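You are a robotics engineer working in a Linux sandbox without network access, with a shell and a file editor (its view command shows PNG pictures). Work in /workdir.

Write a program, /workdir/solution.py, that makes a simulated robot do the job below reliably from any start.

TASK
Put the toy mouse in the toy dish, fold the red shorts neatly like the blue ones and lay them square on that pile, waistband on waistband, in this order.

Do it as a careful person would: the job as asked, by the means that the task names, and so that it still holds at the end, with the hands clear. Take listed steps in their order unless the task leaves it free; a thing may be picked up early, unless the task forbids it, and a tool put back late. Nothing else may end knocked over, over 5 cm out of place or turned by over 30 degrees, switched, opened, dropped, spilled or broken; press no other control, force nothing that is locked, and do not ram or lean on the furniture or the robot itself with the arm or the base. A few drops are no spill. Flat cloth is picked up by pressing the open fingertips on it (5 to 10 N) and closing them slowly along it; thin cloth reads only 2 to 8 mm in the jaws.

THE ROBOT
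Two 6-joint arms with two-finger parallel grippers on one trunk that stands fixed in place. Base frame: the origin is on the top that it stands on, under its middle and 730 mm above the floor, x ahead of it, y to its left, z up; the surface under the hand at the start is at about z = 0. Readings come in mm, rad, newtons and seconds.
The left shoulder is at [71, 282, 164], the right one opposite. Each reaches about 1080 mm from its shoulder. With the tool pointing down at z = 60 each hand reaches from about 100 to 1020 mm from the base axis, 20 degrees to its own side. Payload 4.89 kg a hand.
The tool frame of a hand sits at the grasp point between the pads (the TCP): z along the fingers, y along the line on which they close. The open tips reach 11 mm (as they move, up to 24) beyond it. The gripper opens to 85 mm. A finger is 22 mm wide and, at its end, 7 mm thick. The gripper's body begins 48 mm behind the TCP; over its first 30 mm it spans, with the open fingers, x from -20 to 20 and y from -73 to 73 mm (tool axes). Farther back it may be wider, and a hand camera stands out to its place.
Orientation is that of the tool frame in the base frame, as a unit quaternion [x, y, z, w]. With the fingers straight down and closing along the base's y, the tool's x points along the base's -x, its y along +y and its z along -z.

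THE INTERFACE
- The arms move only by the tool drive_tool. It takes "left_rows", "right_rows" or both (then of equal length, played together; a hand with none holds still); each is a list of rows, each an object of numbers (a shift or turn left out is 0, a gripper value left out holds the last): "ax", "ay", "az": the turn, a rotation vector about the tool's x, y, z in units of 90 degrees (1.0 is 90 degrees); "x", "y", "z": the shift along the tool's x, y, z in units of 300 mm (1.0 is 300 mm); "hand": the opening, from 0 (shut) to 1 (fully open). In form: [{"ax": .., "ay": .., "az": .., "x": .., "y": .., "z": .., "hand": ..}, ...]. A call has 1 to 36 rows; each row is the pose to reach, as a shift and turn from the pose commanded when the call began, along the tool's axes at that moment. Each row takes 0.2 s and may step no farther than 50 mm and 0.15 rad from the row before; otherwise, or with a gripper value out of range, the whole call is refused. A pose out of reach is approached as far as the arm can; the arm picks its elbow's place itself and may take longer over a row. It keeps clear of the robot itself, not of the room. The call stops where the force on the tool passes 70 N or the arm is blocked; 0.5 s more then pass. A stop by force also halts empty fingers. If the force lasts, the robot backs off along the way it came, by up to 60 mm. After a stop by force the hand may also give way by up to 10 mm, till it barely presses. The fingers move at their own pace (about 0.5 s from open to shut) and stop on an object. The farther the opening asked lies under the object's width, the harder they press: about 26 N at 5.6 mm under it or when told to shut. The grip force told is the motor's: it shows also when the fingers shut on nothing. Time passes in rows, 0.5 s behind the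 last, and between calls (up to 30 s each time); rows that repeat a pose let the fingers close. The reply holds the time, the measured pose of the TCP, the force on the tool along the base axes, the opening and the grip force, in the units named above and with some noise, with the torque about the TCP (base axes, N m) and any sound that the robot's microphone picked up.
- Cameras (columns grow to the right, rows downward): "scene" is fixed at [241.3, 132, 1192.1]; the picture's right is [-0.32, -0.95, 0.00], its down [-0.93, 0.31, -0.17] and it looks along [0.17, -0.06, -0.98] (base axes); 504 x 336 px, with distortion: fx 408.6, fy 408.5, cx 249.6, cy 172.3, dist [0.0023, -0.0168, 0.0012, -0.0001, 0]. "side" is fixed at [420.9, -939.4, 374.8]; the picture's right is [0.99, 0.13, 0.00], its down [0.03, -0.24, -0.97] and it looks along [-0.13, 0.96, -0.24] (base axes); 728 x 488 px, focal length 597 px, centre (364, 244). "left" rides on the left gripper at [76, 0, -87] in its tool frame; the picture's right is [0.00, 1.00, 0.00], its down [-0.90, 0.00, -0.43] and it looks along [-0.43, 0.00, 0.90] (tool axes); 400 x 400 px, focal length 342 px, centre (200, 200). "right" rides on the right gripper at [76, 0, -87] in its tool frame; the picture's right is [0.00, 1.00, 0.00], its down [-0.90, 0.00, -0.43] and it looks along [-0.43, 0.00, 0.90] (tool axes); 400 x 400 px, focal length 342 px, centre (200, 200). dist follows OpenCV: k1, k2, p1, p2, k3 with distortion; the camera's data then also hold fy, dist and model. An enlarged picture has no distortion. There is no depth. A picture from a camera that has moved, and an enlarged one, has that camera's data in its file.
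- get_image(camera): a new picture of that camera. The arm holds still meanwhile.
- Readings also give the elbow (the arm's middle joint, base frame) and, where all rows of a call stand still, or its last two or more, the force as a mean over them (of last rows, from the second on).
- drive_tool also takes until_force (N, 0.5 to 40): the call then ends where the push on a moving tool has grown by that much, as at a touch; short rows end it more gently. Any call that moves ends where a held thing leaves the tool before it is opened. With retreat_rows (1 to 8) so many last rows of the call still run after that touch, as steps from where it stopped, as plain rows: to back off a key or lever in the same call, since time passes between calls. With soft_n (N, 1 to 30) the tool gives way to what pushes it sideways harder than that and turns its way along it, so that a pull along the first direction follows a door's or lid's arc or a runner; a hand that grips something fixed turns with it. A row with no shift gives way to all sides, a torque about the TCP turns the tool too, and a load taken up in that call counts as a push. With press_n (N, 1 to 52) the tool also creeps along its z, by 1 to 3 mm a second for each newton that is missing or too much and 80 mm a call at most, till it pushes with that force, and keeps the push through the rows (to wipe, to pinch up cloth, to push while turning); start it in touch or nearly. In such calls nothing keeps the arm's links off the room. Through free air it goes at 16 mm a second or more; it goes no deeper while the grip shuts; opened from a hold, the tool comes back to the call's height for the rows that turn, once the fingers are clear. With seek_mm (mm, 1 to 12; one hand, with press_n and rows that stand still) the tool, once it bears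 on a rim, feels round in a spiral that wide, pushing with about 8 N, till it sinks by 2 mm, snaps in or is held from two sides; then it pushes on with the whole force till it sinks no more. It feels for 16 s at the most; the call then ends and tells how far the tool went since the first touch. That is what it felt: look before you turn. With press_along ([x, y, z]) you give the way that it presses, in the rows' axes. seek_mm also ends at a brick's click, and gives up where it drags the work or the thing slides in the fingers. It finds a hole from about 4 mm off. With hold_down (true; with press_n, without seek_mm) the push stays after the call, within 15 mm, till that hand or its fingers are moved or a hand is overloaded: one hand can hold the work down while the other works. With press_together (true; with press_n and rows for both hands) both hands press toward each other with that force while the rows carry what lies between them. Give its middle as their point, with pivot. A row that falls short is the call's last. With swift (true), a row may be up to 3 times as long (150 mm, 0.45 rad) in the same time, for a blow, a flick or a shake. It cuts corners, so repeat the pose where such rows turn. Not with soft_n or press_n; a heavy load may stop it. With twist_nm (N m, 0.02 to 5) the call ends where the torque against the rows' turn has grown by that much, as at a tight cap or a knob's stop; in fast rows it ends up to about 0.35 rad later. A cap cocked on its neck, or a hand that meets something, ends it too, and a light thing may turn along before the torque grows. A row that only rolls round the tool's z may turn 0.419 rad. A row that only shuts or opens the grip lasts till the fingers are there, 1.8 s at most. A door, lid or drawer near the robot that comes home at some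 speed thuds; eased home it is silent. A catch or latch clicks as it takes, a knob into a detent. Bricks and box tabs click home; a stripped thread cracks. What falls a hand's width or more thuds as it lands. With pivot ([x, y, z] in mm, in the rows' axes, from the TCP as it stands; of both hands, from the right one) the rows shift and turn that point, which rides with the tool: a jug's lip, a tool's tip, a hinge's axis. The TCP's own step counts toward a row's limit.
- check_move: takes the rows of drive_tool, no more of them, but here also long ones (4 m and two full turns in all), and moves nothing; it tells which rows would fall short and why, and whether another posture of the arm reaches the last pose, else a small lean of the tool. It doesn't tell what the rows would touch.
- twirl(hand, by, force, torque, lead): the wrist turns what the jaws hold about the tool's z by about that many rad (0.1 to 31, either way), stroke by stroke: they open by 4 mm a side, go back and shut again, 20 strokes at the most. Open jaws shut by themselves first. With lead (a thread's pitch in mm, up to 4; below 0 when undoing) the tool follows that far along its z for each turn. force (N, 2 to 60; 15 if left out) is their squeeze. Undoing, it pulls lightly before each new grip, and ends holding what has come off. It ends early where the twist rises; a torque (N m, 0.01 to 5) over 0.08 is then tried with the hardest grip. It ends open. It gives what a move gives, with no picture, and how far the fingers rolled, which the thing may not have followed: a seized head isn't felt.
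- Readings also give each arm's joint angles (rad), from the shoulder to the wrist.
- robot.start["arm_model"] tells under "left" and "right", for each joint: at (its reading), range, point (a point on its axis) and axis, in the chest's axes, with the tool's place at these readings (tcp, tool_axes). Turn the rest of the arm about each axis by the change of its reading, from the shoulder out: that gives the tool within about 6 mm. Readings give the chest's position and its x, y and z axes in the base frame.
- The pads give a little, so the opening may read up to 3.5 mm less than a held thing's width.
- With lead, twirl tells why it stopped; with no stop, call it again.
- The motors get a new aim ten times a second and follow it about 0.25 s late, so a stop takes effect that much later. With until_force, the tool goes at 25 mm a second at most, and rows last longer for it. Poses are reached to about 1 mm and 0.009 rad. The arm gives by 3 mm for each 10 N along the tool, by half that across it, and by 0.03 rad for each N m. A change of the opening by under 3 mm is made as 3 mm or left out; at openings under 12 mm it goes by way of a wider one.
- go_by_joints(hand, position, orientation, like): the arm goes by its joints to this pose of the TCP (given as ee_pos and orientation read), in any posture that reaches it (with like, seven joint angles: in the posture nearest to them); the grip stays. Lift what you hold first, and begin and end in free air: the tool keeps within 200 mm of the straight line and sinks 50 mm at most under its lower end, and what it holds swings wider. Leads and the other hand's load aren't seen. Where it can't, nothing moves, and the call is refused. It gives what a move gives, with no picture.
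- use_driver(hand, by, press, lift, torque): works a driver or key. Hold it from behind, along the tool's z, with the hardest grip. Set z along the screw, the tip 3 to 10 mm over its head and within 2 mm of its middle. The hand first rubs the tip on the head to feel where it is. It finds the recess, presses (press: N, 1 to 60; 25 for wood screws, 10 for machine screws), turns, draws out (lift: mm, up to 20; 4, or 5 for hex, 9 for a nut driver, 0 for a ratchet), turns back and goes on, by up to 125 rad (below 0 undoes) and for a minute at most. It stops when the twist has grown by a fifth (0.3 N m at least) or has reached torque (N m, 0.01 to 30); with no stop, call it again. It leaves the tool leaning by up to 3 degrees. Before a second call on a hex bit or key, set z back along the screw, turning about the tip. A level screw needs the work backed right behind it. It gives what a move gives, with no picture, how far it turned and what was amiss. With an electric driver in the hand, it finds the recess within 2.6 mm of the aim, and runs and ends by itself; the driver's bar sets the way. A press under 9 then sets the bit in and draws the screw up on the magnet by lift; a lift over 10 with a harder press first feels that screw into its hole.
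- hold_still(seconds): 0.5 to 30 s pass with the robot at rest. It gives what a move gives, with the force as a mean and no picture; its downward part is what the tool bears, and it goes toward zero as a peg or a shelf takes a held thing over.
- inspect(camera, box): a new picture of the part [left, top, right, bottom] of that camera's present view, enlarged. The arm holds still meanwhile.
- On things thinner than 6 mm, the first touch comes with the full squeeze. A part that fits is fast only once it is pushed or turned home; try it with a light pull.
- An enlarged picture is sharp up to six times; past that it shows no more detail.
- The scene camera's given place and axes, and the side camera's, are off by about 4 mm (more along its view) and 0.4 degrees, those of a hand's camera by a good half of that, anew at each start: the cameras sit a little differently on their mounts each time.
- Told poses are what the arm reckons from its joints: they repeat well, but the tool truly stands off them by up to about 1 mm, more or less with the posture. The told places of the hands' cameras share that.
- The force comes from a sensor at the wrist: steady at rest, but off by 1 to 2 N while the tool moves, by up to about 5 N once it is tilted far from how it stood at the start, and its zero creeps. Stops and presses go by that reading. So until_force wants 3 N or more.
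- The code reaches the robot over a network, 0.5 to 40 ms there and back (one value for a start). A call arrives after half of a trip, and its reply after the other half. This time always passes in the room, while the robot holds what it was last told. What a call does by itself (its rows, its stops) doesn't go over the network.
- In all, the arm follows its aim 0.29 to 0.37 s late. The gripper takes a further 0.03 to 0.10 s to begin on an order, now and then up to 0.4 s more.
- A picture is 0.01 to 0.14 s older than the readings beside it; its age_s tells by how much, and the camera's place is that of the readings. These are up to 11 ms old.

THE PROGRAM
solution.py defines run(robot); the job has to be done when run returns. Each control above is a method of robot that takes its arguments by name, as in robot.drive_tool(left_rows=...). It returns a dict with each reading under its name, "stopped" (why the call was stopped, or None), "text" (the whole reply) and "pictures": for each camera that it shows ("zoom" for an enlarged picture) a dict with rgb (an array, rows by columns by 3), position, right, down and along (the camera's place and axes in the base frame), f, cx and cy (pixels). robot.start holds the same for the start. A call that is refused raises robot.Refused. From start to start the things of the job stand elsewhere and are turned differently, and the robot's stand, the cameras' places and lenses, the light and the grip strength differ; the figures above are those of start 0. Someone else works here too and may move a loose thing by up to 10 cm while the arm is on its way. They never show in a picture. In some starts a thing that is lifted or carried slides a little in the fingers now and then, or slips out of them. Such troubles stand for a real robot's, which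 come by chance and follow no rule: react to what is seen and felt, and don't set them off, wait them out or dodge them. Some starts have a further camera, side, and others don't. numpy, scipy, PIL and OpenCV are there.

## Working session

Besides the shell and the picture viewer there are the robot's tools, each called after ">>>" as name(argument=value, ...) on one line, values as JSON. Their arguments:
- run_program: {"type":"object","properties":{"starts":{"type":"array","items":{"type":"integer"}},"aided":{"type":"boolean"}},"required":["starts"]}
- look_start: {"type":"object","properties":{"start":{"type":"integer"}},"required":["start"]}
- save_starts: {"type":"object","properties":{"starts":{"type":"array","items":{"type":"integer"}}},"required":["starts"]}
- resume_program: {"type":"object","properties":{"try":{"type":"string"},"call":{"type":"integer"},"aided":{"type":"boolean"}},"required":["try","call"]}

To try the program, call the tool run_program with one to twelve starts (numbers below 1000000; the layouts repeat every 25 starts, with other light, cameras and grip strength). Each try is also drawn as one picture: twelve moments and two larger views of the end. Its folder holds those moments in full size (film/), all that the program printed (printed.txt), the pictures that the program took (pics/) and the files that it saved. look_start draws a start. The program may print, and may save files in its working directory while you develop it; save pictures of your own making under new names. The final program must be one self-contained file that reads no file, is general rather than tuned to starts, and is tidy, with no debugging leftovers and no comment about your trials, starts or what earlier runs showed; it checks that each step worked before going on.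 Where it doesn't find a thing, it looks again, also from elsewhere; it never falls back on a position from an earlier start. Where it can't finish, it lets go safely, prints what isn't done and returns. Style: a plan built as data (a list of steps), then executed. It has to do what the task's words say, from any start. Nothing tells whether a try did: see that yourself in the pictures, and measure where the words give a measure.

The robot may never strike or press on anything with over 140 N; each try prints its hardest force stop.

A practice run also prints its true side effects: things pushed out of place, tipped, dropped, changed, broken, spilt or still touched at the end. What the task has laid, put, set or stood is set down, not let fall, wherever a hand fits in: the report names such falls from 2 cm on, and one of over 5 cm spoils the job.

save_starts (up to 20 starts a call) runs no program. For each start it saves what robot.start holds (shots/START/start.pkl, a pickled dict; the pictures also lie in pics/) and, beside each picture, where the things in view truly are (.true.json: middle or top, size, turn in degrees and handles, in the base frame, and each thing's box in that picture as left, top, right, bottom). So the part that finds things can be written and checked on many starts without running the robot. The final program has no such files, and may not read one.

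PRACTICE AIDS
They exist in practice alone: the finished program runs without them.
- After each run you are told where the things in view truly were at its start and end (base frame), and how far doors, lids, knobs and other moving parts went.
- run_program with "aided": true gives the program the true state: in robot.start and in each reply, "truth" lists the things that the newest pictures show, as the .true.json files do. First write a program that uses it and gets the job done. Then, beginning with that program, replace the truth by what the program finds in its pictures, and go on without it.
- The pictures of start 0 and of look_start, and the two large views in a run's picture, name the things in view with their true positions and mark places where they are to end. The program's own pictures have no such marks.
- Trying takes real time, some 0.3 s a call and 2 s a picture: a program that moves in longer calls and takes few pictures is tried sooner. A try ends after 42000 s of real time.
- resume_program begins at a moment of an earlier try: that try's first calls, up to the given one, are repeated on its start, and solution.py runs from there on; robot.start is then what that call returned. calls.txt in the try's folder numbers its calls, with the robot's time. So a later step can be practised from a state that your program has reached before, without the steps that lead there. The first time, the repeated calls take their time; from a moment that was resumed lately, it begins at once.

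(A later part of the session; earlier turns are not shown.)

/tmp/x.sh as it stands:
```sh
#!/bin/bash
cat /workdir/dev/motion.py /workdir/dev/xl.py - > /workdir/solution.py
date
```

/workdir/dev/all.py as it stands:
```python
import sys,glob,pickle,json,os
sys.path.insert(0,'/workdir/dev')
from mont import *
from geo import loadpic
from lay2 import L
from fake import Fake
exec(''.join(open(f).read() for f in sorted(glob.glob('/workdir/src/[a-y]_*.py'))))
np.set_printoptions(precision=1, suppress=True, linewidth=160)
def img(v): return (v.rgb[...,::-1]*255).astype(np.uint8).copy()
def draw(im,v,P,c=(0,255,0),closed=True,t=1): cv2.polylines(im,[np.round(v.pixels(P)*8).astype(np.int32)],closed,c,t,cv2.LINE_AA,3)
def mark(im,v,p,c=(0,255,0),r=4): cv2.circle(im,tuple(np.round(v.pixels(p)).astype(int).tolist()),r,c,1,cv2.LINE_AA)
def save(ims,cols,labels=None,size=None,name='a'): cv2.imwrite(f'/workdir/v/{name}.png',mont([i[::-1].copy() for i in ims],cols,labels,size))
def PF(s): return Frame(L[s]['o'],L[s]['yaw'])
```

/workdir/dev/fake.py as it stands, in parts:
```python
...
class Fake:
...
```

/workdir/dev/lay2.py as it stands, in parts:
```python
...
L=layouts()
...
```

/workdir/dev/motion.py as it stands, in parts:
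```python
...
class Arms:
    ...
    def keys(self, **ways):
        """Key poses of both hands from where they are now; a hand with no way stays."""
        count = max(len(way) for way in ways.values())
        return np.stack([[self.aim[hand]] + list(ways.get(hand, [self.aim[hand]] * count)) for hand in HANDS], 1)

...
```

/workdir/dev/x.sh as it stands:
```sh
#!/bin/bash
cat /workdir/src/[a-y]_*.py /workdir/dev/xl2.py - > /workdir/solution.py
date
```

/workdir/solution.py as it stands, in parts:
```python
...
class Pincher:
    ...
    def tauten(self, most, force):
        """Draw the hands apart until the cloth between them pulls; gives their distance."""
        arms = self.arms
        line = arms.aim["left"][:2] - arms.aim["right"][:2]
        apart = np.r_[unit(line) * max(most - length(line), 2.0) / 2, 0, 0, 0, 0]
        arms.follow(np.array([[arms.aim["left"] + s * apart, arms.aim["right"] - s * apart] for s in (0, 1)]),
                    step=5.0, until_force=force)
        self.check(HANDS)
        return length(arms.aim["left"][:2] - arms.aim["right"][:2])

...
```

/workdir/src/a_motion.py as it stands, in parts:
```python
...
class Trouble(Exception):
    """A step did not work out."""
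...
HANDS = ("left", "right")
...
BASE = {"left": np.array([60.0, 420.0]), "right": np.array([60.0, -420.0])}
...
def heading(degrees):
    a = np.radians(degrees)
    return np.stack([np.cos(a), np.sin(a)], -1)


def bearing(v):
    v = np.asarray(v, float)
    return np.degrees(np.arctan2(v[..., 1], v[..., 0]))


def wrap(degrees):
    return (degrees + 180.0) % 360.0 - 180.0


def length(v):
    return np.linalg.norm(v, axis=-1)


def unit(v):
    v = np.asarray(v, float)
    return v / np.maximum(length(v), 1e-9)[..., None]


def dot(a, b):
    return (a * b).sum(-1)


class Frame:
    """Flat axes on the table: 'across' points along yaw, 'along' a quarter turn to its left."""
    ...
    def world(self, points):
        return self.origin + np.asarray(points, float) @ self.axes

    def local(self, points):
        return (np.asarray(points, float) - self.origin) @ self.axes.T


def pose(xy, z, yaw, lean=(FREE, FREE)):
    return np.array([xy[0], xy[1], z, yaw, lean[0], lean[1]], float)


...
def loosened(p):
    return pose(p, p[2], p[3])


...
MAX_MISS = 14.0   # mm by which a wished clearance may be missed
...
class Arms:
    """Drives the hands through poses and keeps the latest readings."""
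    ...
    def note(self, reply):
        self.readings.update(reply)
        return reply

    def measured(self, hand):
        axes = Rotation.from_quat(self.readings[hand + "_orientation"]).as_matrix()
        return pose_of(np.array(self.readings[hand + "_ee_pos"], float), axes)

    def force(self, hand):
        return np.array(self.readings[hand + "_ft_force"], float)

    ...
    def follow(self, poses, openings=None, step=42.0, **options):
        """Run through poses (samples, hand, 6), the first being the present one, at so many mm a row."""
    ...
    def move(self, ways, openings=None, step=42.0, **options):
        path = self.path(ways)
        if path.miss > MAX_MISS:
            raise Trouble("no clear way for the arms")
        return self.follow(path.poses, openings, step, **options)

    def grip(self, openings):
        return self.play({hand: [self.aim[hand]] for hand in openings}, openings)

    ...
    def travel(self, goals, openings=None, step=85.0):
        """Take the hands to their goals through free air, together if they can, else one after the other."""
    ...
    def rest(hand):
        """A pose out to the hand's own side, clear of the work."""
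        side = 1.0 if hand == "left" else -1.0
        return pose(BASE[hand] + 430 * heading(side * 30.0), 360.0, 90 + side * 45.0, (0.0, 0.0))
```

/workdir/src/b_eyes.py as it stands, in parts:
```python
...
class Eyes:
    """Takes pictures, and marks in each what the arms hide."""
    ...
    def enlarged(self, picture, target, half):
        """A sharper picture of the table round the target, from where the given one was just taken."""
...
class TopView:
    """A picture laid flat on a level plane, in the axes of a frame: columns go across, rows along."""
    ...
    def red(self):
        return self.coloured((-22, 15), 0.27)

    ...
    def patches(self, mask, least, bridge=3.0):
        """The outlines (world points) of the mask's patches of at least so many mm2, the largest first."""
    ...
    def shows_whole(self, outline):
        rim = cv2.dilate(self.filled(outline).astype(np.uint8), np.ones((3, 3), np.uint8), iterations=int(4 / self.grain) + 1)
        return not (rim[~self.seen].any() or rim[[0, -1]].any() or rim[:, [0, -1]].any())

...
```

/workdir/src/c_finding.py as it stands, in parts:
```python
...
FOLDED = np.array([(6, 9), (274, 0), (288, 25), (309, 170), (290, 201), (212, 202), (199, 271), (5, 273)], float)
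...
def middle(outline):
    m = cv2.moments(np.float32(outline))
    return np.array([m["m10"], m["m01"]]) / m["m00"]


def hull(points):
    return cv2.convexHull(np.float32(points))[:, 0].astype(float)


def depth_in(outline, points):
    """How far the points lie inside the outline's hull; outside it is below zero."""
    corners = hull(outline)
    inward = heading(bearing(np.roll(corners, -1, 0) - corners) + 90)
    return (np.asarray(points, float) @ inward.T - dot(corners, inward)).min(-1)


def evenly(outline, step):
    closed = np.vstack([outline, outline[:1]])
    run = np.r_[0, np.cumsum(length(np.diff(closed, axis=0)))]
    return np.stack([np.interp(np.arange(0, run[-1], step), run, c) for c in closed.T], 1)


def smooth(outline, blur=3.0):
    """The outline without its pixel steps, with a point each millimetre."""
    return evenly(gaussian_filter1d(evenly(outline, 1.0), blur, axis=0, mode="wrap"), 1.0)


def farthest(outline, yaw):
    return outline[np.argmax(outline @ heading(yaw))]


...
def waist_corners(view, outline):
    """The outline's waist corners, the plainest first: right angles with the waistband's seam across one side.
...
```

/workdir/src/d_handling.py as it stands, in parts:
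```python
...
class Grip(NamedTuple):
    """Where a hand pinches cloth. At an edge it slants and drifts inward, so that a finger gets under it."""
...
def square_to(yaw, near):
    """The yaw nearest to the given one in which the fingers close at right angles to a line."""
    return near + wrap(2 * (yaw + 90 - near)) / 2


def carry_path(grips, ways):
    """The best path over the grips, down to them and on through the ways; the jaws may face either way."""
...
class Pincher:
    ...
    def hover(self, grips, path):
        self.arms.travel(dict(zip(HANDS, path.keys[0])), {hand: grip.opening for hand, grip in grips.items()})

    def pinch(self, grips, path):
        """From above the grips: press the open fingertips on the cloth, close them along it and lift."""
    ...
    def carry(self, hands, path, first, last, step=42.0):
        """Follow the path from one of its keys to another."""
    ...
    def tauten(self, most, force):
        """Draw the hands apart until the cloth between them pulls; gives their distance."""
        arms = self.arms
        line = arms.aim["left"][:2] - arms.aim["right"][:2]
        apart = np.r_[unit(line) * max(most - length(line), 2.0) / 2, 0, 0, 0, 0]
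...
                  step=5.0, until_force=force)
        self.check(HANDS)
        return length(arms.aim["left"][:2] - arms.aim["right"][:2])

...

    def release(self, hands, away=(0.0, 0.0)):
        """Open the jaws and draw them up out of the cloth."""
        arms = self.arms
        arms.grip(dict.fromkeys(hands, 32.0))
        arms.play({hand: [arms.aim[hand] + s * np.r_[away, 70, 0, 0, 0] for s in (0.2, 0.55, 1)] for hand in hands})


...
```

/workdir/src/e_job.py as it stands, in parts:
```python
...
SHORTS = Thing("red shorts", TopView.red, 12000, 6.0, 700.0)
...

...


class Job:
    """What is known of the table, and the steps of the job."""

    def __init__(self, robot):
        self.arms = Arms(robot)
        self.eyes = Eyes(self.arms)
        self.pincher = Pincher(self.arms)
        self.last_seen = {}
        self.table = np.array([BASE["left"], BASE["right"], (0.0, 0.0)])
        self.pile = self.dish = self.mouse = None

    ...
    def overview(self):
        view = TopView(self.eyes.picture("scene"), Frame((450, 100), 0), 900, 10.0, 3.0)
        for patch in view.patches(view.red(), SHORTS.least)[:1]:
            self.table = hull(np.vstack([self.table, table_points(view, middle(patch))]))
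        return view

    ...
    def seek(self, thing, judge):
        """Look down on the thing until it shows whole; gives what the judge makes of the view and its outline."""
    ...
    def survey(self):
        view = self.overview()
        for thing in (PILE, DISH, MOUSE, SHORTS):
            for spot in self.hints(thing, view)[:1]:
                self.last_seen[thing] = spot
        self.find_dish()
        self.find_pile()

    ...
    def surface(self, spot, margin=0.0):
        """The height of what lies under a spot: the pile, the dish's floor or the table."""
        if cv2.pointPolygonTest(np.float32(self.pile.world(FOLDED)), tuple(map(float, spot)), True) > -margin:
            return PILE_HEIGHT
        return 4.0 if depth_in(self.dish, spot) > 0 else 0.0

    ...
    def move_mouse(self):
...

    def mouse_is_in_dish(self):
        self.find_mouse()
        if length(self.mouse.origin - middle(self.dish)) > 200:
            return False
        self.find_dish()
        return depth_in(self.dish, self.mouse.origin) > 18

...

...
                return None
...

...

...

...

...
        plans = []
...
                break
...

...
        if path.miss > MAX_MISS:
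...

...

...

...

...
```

```bash
cd /workdir; cat >> src/c_finding.py <<'E'


def corner_axes(rim):
    """Unit vectors along the first edge of a rim that starts at a corner, and from that edge into the cloth."""
    edge, side = unit(rim[30] - rim[6]), unit(rim[-30] - rim[-6])
    return edge, unit(side - dot(side, edge) * edge)


def next_flap(rim):
    """Where the waistband next juts out of a heap, on the rim that starts at a waist corner."""
    edge, inward = corner_axes(rim)
    distance = length(rim[:220] - rim[0])
    return farthest(rim[:220][(distance > 70) & (distance < 125)], bearing(-inward - 0.15 * edge))
E
cat >> src/d_handling.py <<'E'


class Lay(NamedTuple):
    """How cloth that hangs between the hands is drawn down onto the table along a frame's 'across'."""
    slack: float   # the hands' distance while they lift
    taut: float    # their distance once the cloth is taut, about
    share: float   # how much of that distance lies to the left of the frame's origin
    course: list   # across, and the heights of the left and the right hand


def lifting(grips, frame, lay):
    """Ways that lift cloth from two grips until it hangs, turned part of the way to the frame."""
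    left, right = grips["left"].spot, grips["right"].spot
    centre, yaw, span = (left + right) / 2, bearing(left - right), length(left - right)
    shift, turn = frame.world((lay.course[0][0], 0.0)) - centre, wrap(frame.yaw + 90 - yaw)
    ways = {hand: [] for hand in HANDS}
    for up, on, apart in ((0.2, 0.0, 0.4), (0.85, 0.1, 1.0), (1.0, 0.25, 1.0)):
        for hand, side in zip(HANDS, (0.5, -0.5)):
            spot = centre + on * shift + side * (span + apart * (lay.slack - span)) * heading(yaw + on * turn)
            ways[hand].append(pose(spot, up * lay.course[0][2], square_to(yaw, grips[hand].yaw) + on * turn))
    return ways


def laying(hanging, frame, lay, span):
    """Ways from the hands' poses with the cloth hanging between them, through the lay's course."""
    line = hanging["left"][:2] - hanging["right"][:2]
    turn, ways = wrap(frame.yaw + 90 - bearing(line)), {}
    for i, (hand, share) in enumerate(zip(HANDS, (lay.share, lay.share - 1))):
        ways[hand] = [pose(frame.world((stop[0], share * span)), stop[1 + i], hanging[hand][3] + turn) for stop in lay.course]
    centre, goal = (hanging["left"] + hanging["right"]) / 2, (ways["left"][0] + ways["right"][0]) / 2
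    between = [{hand: pose((centre + s * (goal - centre))[:2] + side * span * heading(bearing(line) + s * turn),
                           centre[2] + s * (goal - centre)[2], hanging[hand][3] + s * turn)
                for hand, side in zip(HANDS, (0.5, -0.5))} for s in (0.0, 0.25, 0.5, 0.75)]
    return {hand: [poses[hand] for poses in between] + ways[hand] for hand in HANDS}


def hanging_path(grips, frame, lay):
    up = lifting(grips, frame, lay)
    down = laying({hand: up[hand][-1] for hand in HANDS}, frame, lay, lay.taut)
    return carry_path(grips, {hand: up[hand] + down[hand] for hand in HANDS})
E
python3 - <<'E'
s=open('/workdir/src/d_handling.py').read()
s=s.replace('''        arms.follow(np.array([[arms.aim["left"] + s * apart, arms.aim["right"] - s * apart] for s in (0, 1)]),
                    step=5.0, until_force=force)
''','''        arms.move({"left": [loosened(arms.aim["left"] + apart)], "right": [loosened(arms.aim["right"] - apart)]},
                  step=5.0, until_force=force)
''')
s=s.replace('''    def release(self''','''    def hang_and_lay(self, path, frame, lay):
        """With both hands holding: lift the cloth, draw it taut, lay it down and let go."""
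        self.carry(HANDS, path, 2, 5)
        span = self.tauten(lay.taut + 90, 4.0)
        self.arms.move(laying(self.arms.aim, frame, lay, span - 6))
        self.release(HANDS)

    def release(self''')
open('/workdir/src/d_handling.py','w').write(s)
s=open('/workdir/src/e_job.py').read()
s=s.replace('''

class Job:''','''
# The room that the spread shorts take up: across from the waistband's middle, and along the waistband.
SPREAD = np.array([(20, -195), (20, 195), (-460, 260), (-460, -260)], float)
SPREADING = Lay(170.0, 290.0, 0.5, [(-480, 540, 540), (-440, 456, 456), (-70, 86, 86), (0, 20, 20)])
DRAPING = Lay(400.0, 430.0, 0.0, [(310, 356, 356), (280, 286, 276), (60, 91, 71), (0, 46, 16)])
HEM_SPOT = (57.0, 157.0)  # where the hand that holds the inner hems ends up, on the pile


class Job:''')
s+='''
    # ------------------------------------------------------------------------ spreading

    def look_at_shorts(self):
        """A sharp view of the red shorts, and their outline."""
        def judge(picture, view, outline):
            if not view.shows_whole(outline):
                return None
            centre = middle(hull(outline))
            half = length(outline - centre).max() + 25
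            if half < 240:
                picture = self.eyes.enlarged(picture, centre, half)
            view = TopView(picture, Frame(centre, 0), half, SHORTS.height, 1.0)
            return view, smooth(view.patches(view.red(), SHORTS.least)[0], 2.0)
        return self.seek(SHORTS, judge)

    def clear_places(self):
        """Frames in which the shorts have room to lie spread beside the pile, with what speaks against each."""
        places, posts = [], np.array([BASE["left"], BASE["right"], (0.0, 0.0)])
        necks = self.pile.world(list(itertools.product(range(120, 600, 20), range(-500, 100, 20))))
        for turn in range(-40, 41, 10):
            axes = Frame((0, 0), self.pile.yaw + turn)

            def overlap(points, margin):
                return np.maximum(depth_in(SPREAD, axes.local(points - necks[:, None])).max(1) + margin, 0)

            cost = (4 * np.maximum(15 - depth_in(self.table, necks[:, None] + axes.world(SPREAD)).min(1), 0)
                    + 3 * overlap(self.dish, 35) + 2 * overlap(posts, 140)
                    + 0.4 * overlap(evenly(self.pile.world(FOLDED), 30), 15) + 0.4 * abs(turn))
            for hand, spots in (("left", necks + axes.world((-430, 0))), ("right", necks)):
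                cost += np.maximum(np.abs(length(spots - BASE[hand]) - 560) - 270, 0)
            places += [(cost[k], Frame(necks[k], axes.yaw)) for k in np.argsort(cost)[:40:8]]
        return sorted(places, key=lambda place: place[0])

    def spreading_plan(self, holds):
        """Grips, path and place for spreading the shorts from two holds, such that they can be taken up again."""
        plans = []
        for cost, frame in self.clear_places()[:14]:
            if plans and cost > min(plan[0] for plan in plans):
                break
            grips = dict(zip(HANDS, sorted(holds, key=lambda grip: -frame.local(grip.spot)[1])))
            path = hanging_path(grips, frame, SPREADING)
            later = hanging_path(self.centre_grips(frame.world((-440, 0)), frame.world((10, 0))), self.hem_frame(), DRAPING)
            plans.append((cost + 10 * (max(path.miss - 6, 0) + max(later.miss - 6, 0)), grips, path, frame))
        return min(plans, key=lambda plan: plan[0])[1:]

    def take(self, grips, path):
        if path.miss > MAX_MISS:
            raise Trouble("the arms cannot make that move with the shorts")
        self.pincher.hover(grips, path)
        self.pincher.pinch(grips, path)

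    def spread(self):
        view, outline = self.look_at_shorts()
        rim = waist_corners(view, outline)[0]
        edge, inward = corner_axes(rim)
        holds = [Grip(spot, self.surface(spot, 25), bearing(inward))
                 for spot in (rim[0] + 15 * edge + 17 * inward, next_flap(rim) + 18 * inward)]
        grips, path, frame = self.spreading_plan(holds)
        self.take(grips, path)
        self.pincher.hang_and_lay(path, frame, SPREADING)
        self.last_seen[SHORTS] = frame.world((-220, 0))

    # ------------------------------------------------------------------------ leg on leg

    def hem_frame(self):
        return Frame(self.pile.world(HEM_SPOT), self.pile.yaw)

    def centre_grips(self, hems, neck):
        """Grips on the centre line: the left hand gathers both inner hems, the right takes the waistband."""
        up = unit(neck - hems)
        spots = hems + 25 * up, neck - 20 * up
        return {hand: Grip(spot, self.surface(spot, 25), bearing(up) + 90, opening)
                for hand, spot, opening in zip(HANDS, spots, (85.0, 40.0))}
'''
open('/workdir/src/e_job.py','w').write(s)
E
cat > /tmp/t.py <<'E'
exec(open('/workdir/dev/all.py').read())
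import time
ims=[]
for s in range(25):
    j=Job(Fake(s)); l=L[s]; j.overview(); j.arms.travel({h:Arms.rest(h) for h in HANDS})
    if os.path.exists(f'runs/024_start{s}/data.pkl'): j.table=pickle.load(open(f'runs/024_start{s}/data.pkl','rb'))['table']
    j.pile=PF(s); j.dish=Frame(l['dish'],l['dyaw']).world([(-75,-55),(75,-55),(75,55),(-75,55)])
    holds=[Grip(l['H'](q),0,l['hang']-16) for q in ((259,-79),(217,6))]
    t=time.time(); grips,path,fr=j.spreading_plan(holds)
    later=hanging_path(j.centre_grips(fr.world((-440,0)),fr.world((10,0))),j.hem_frame(),DRAPING)
    lean=lambda p,k: length(p.keys[k,:,4:]).round().astype(int).tolist()
    print(s,'t%.1f'%(time.time()-t),j.pile.local(fr.origin).round(),round(fr.yaw-j.pile.yaw),'c%.0f'%j.clear_places()[0][0],'miss %.0f %.0f'%(path.miss,later.miss),'lean A',lean(path,1),lean(path,5),lean(path,-1),'B',lean(later,1),lean(later,-4),lean(later,-1))
    v=TopView(Eyes(Arms(Fake(s))).picture('scene'),Frame(j.pile.world((100,-250)),l['yaw']-90),700,0,4.5); im=img(v)
    draw(im,v,j.table,(255,255,255)); draw(im,v,fr.world(SPREAD),(0,0,255))
    for i,c in enumerate(((0,255,0),(255,0,0))): draw(im,v,path.poses[:,i,:2],c,False)
    ims.append(im[50:-50])
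save(ims,6,list(range(25)))
E
python3 /tmp/t.py
```

```text
0 t1.7 [ 280. -300.] -10 c5 miss 2 1 lean A [25, 17] [2, 10] [0, 0] B [0, 0] [25, 0] [0, 0]
1 t2.7 [ 340. -280.] -10 c19 miss 5 1 lean A [36, 5] [3, 13] [0, 0] B [0, 0] [15, 0] [0, 0]
2 t4.0 [340. -20.] 0 c109 miss 7 0 lean A [26, 11] [5, 8] [0, 0] B [0, 0] [0, 0] [0, 0]
3 t1.4 [ 420. -260.] 0 c15 miss 7 1 lean A [24, 11] [4, 16] [0, 0] B [0, 0] [11, 0] [0, 0]
4 t1.1 [ 380. -320.] -10 c9 miss 1 0 lean A [22, 22] [2, 2] [0, 0] B [0, 0] [0, 0] [7, 0]
5 t1.4 [ 300. -200.] 20 c58 miss 3 1 lean A [26, 22] [6, 0] [0, 0] B [1, 1] [0, 11] [0, 0]
6 t1.4 [ 340. -220.] 0 c12 miss 1 1 lean A [24, 19] [3, 5] [0, 0] B [0, 0] [19, 0] [0, 0]
7 t1.6 [ 300. -180.] 0 c25 miss 5 1 lean A [25, 14] [5, 10] [0, 0] B [0, 0] [21, 0] [3, 0]
8 t1.4 [ 220. -240.] 0 c0 miss 1 1 lean A [22, 21] [0, 0] [0, 0] B [0, 0] [0, 13] [0, 0]
9 t3.5 [ 320. -340.] 0 c0 miss 1 0 lean A [24, 20] [2, 2] [0, 0] B [1, 0] [0, 3] [2, 0]
10 t0.5 [ 300. -260.] 0 c2 miss 1 0 lean A [23, 21] [0, 0] [0, 0] B [0, 0] [0, 0] [0, 0]
11 t1.3 [ 380. -260.] 0 c0 miss 1 1 lean A [25, 19] [2, 7] [0, 0] B [0, 0] [17, 0] [2, 0]
12 t1.3 [ 420. -260.] 0 c0 miss 1 1 lean A [24, 19] [2, 11] [0, 0] B [0, 0] [13, 0] [0, 0]
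13 t1.1 [ 400. -220.] 0 c15 miss 1 0 lean A [23, 20] [0, 1] [0, 0] B [0, 0] [11, 0] [0, 0]
14 t2.5 [ 420. -100.] 10 c51 miss 1 0 lean A [23, 20] [1, 5] [0, 0] B [0, 0] [3, 0] [0, 0]
15 t1.3 [380. -80.] 0 c72 miss 1 0 lean A [24, 19] [2, 7] [0, 0] B [0, 0] [0, 0] [0, 0]
16 t0.6 [ 380. -160.] -10 c75 miss 4 0 lean A [33, 8] [3, 4] [0, 0] B [0, 0] [0, 0] [0, 0]
17 t1.4 [ 400. -260.] 0 c0 miss 1 1 lean A [24, 20] [2, 10] [0, 0] B [0, 0] [12, 0] [0, 0]
18 t0.7 [ 280. -340.] -20 c22 miss 1 0 lean A [23, 20] [2, 2] [0, 0] B [0, 0] [0, 0] [0, 0]
19 t4.3 [ 220. -260.] 0 c0 miss 1 1 lean A [21, 22] [2, 2] [0, 0] B [0, 0] [0, 15] [0, 0]
20 t5.0 [ 460. -220.] 0 c22 miss 7 0 lean A [32, 6] [4, 19] [0, 0] B [0, 0] [4, 0] [0, 5]
21 t10.7 [ 340. -320.] -10 c378 miss 25 91 lean A [19, 25] [20, 51] [0, 18] B [7, 45] [11, 70] [1, 29]
22 t1.7 [ 320. -300.] 0 c0 miss 1 0 lean A [25, 18] [2, 2] [0, 0] B [0, 0] [0, 0] [0, 0]
23 t1.3 [ 180. -240.] 0 c0 miss 1 1 lean A [23, 20] [1, 1] [0, 0] B [1, 1] [0, 23] [0, 0]
24 t2.4 [ 280. -300.] 0 c0 miss 1 0 lean A [30, 13] [2, 1] [0, 0] B [0, 0] [0, 0] [0, 0]
```

View /workdir/v/a.png

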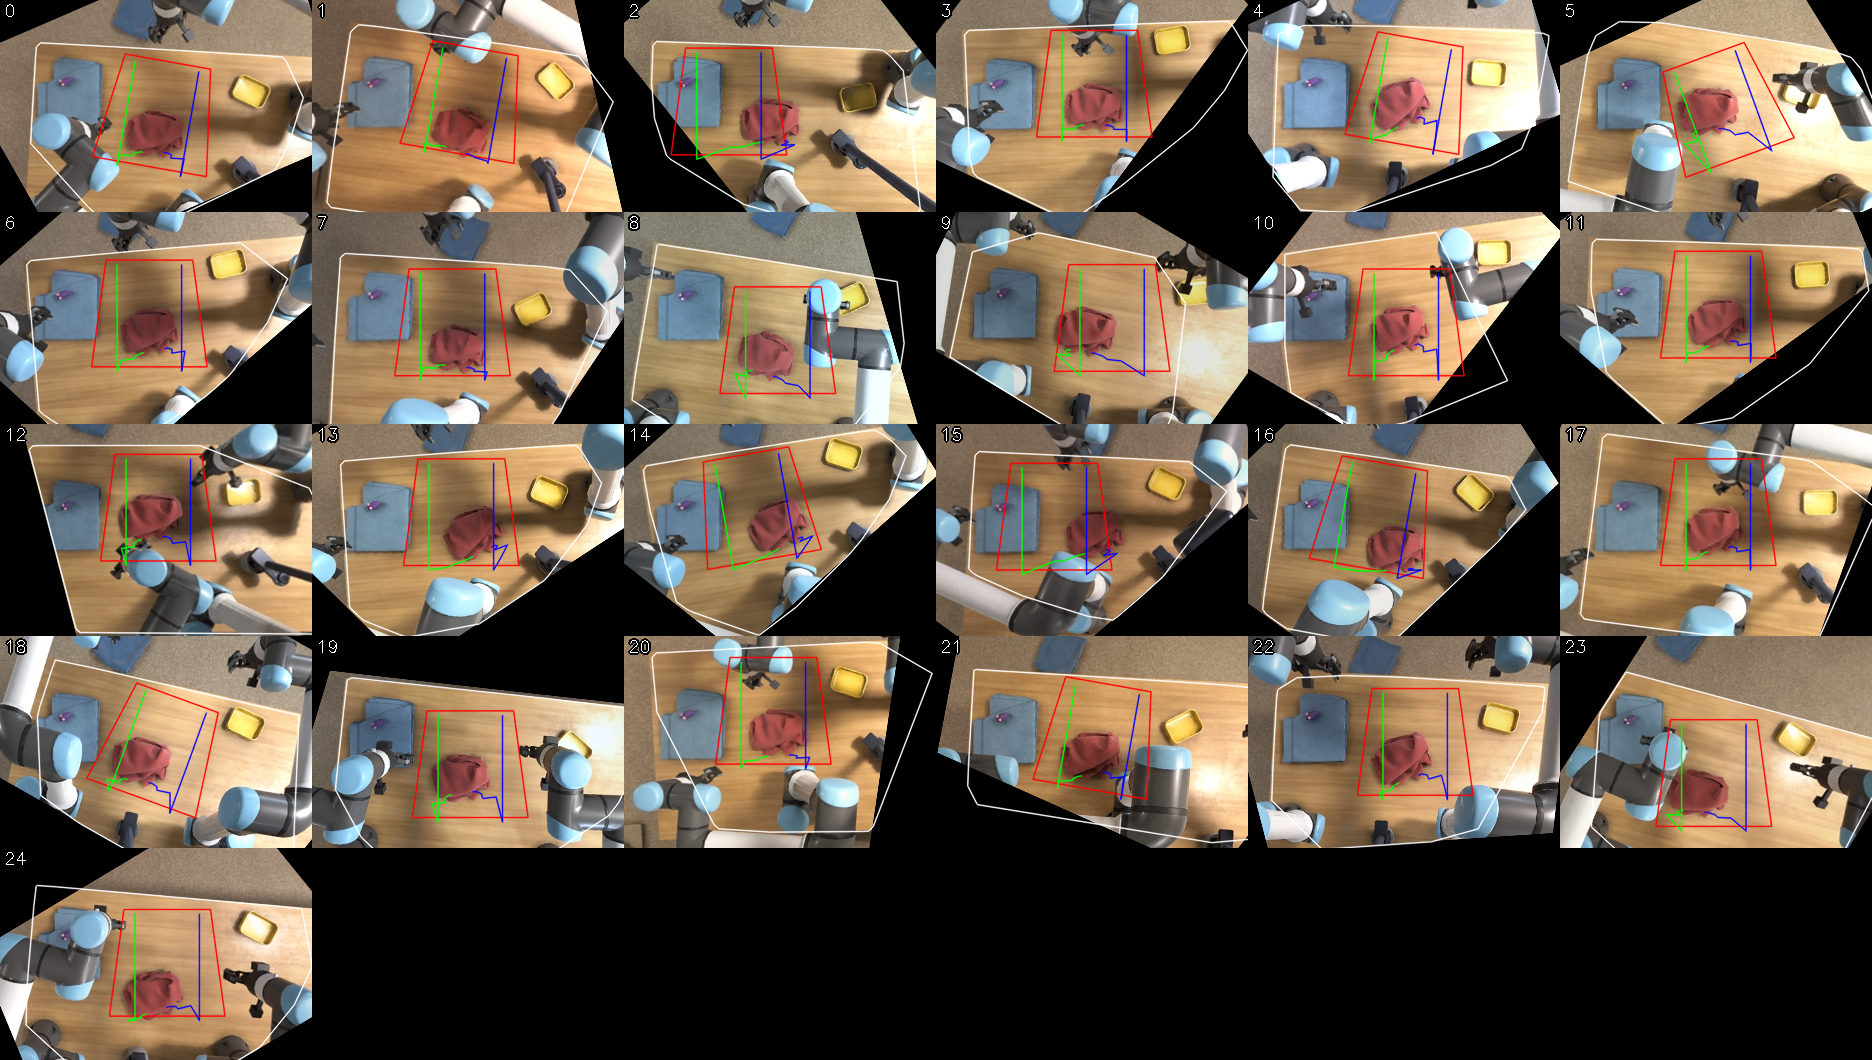

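```bash
cd /workdir; cat > dev/xl2.py <<'E'

# ---- experiment helpers
import time,pickle,sys
np.set_printoptions(precision=1, suppress=True, linewidth=200)
A=lambda *a: np.array(a,float)
T0=time.time(); D={}; LOG=open('log.txt','w')
def log(*a): print(*a,file=LOG,flush=True)
def truth(a,name): return [t for t in a.readings.get('truth',[]) if t['name']==name]
def red(a,F,out=print):
    t=truth(a,'red shorts')
    if t:
        t=t[0]; f=lambda p:np.r_[F.local(p[:2]),p[2]].round().astype(int).tolist()
        out('red: own',[f(p) for p in t['own_corners']],'neck',f(t['neck']),'top',t['top_z'],'open',t['lies_open'])
def variant(robot):
    p=robot.start.get('pictures') or {}
    return {'scene':1,'zoom':2,'side':3}.get(next(iter(p),None),0)
def keep(name,obj): pickle.dump(obj,open(name+'.pkl','wb'))
def watch(j):
    "log every call, keep every picture"
    a=j.arms; note=a.note; D['pics']=[]; D['job']={}; n=[0]
    def noted(r):
        note(r); n[0]+=1; f=sys._getframe(1); names=[]
        while f and f.f_code.co_name!='run': names.append(f.f_code.co_name); f=f.f_back
        names=[x for x in names if x not in('play','follow','move','<lambda>')]
        log(n[0],'t%.1f(%d)'%(r['time_s'],time.time()-T0),'<'.join(names[:3]),r.get('stopped') or '',*[f"| {h[0]} {a.measured(h).round().astype(int).tolist()} F{a.force(h)} o{a.opening(h)}" for h in HANDS])
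        return r
    a.note=noted
    for name in('picture','enlarged'):
        def wrapped(*args,fn=getattr(j.eyes,name)):
            p=fn(*args); f=sys._getframe(1); names=[]
            while f and f.f_code.co_name!='run': names.append(f.f_code.co_name); f=f.f_back
            t=truth(a,'red shorts')
            D['pics'].append(dict(p,call=n[0],by=names,truth=t[0] if t else None))
            if j.pile: red(a,j.pile,log)
            return p
        setattr(j.eyes,name,wrapped)
def done(j):
    D.update(pile=j.pile and (j.pile.origin,j.pile.yaw),dish=j.dish,table=j.table); keep('data',D)
    print('real %d s'%(time.time()-T0))
E
dev/x.sh <<'E'
def run(robot):
    j=Job(robot); a=j.arms; watch(j)
    try:
        j.survey(); 
        for k in range(4):
            if j.mouse_is_in_dish(): break
            try: j.move_mouse()
            except Trouble as t: print('trouble',t)
        j.spread()
        j.look_at_shorts()
    except Trouble as t: print('TROUBLE',t)
    finally: done(j)
E
```

```text
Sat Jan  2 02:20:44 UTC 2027
```

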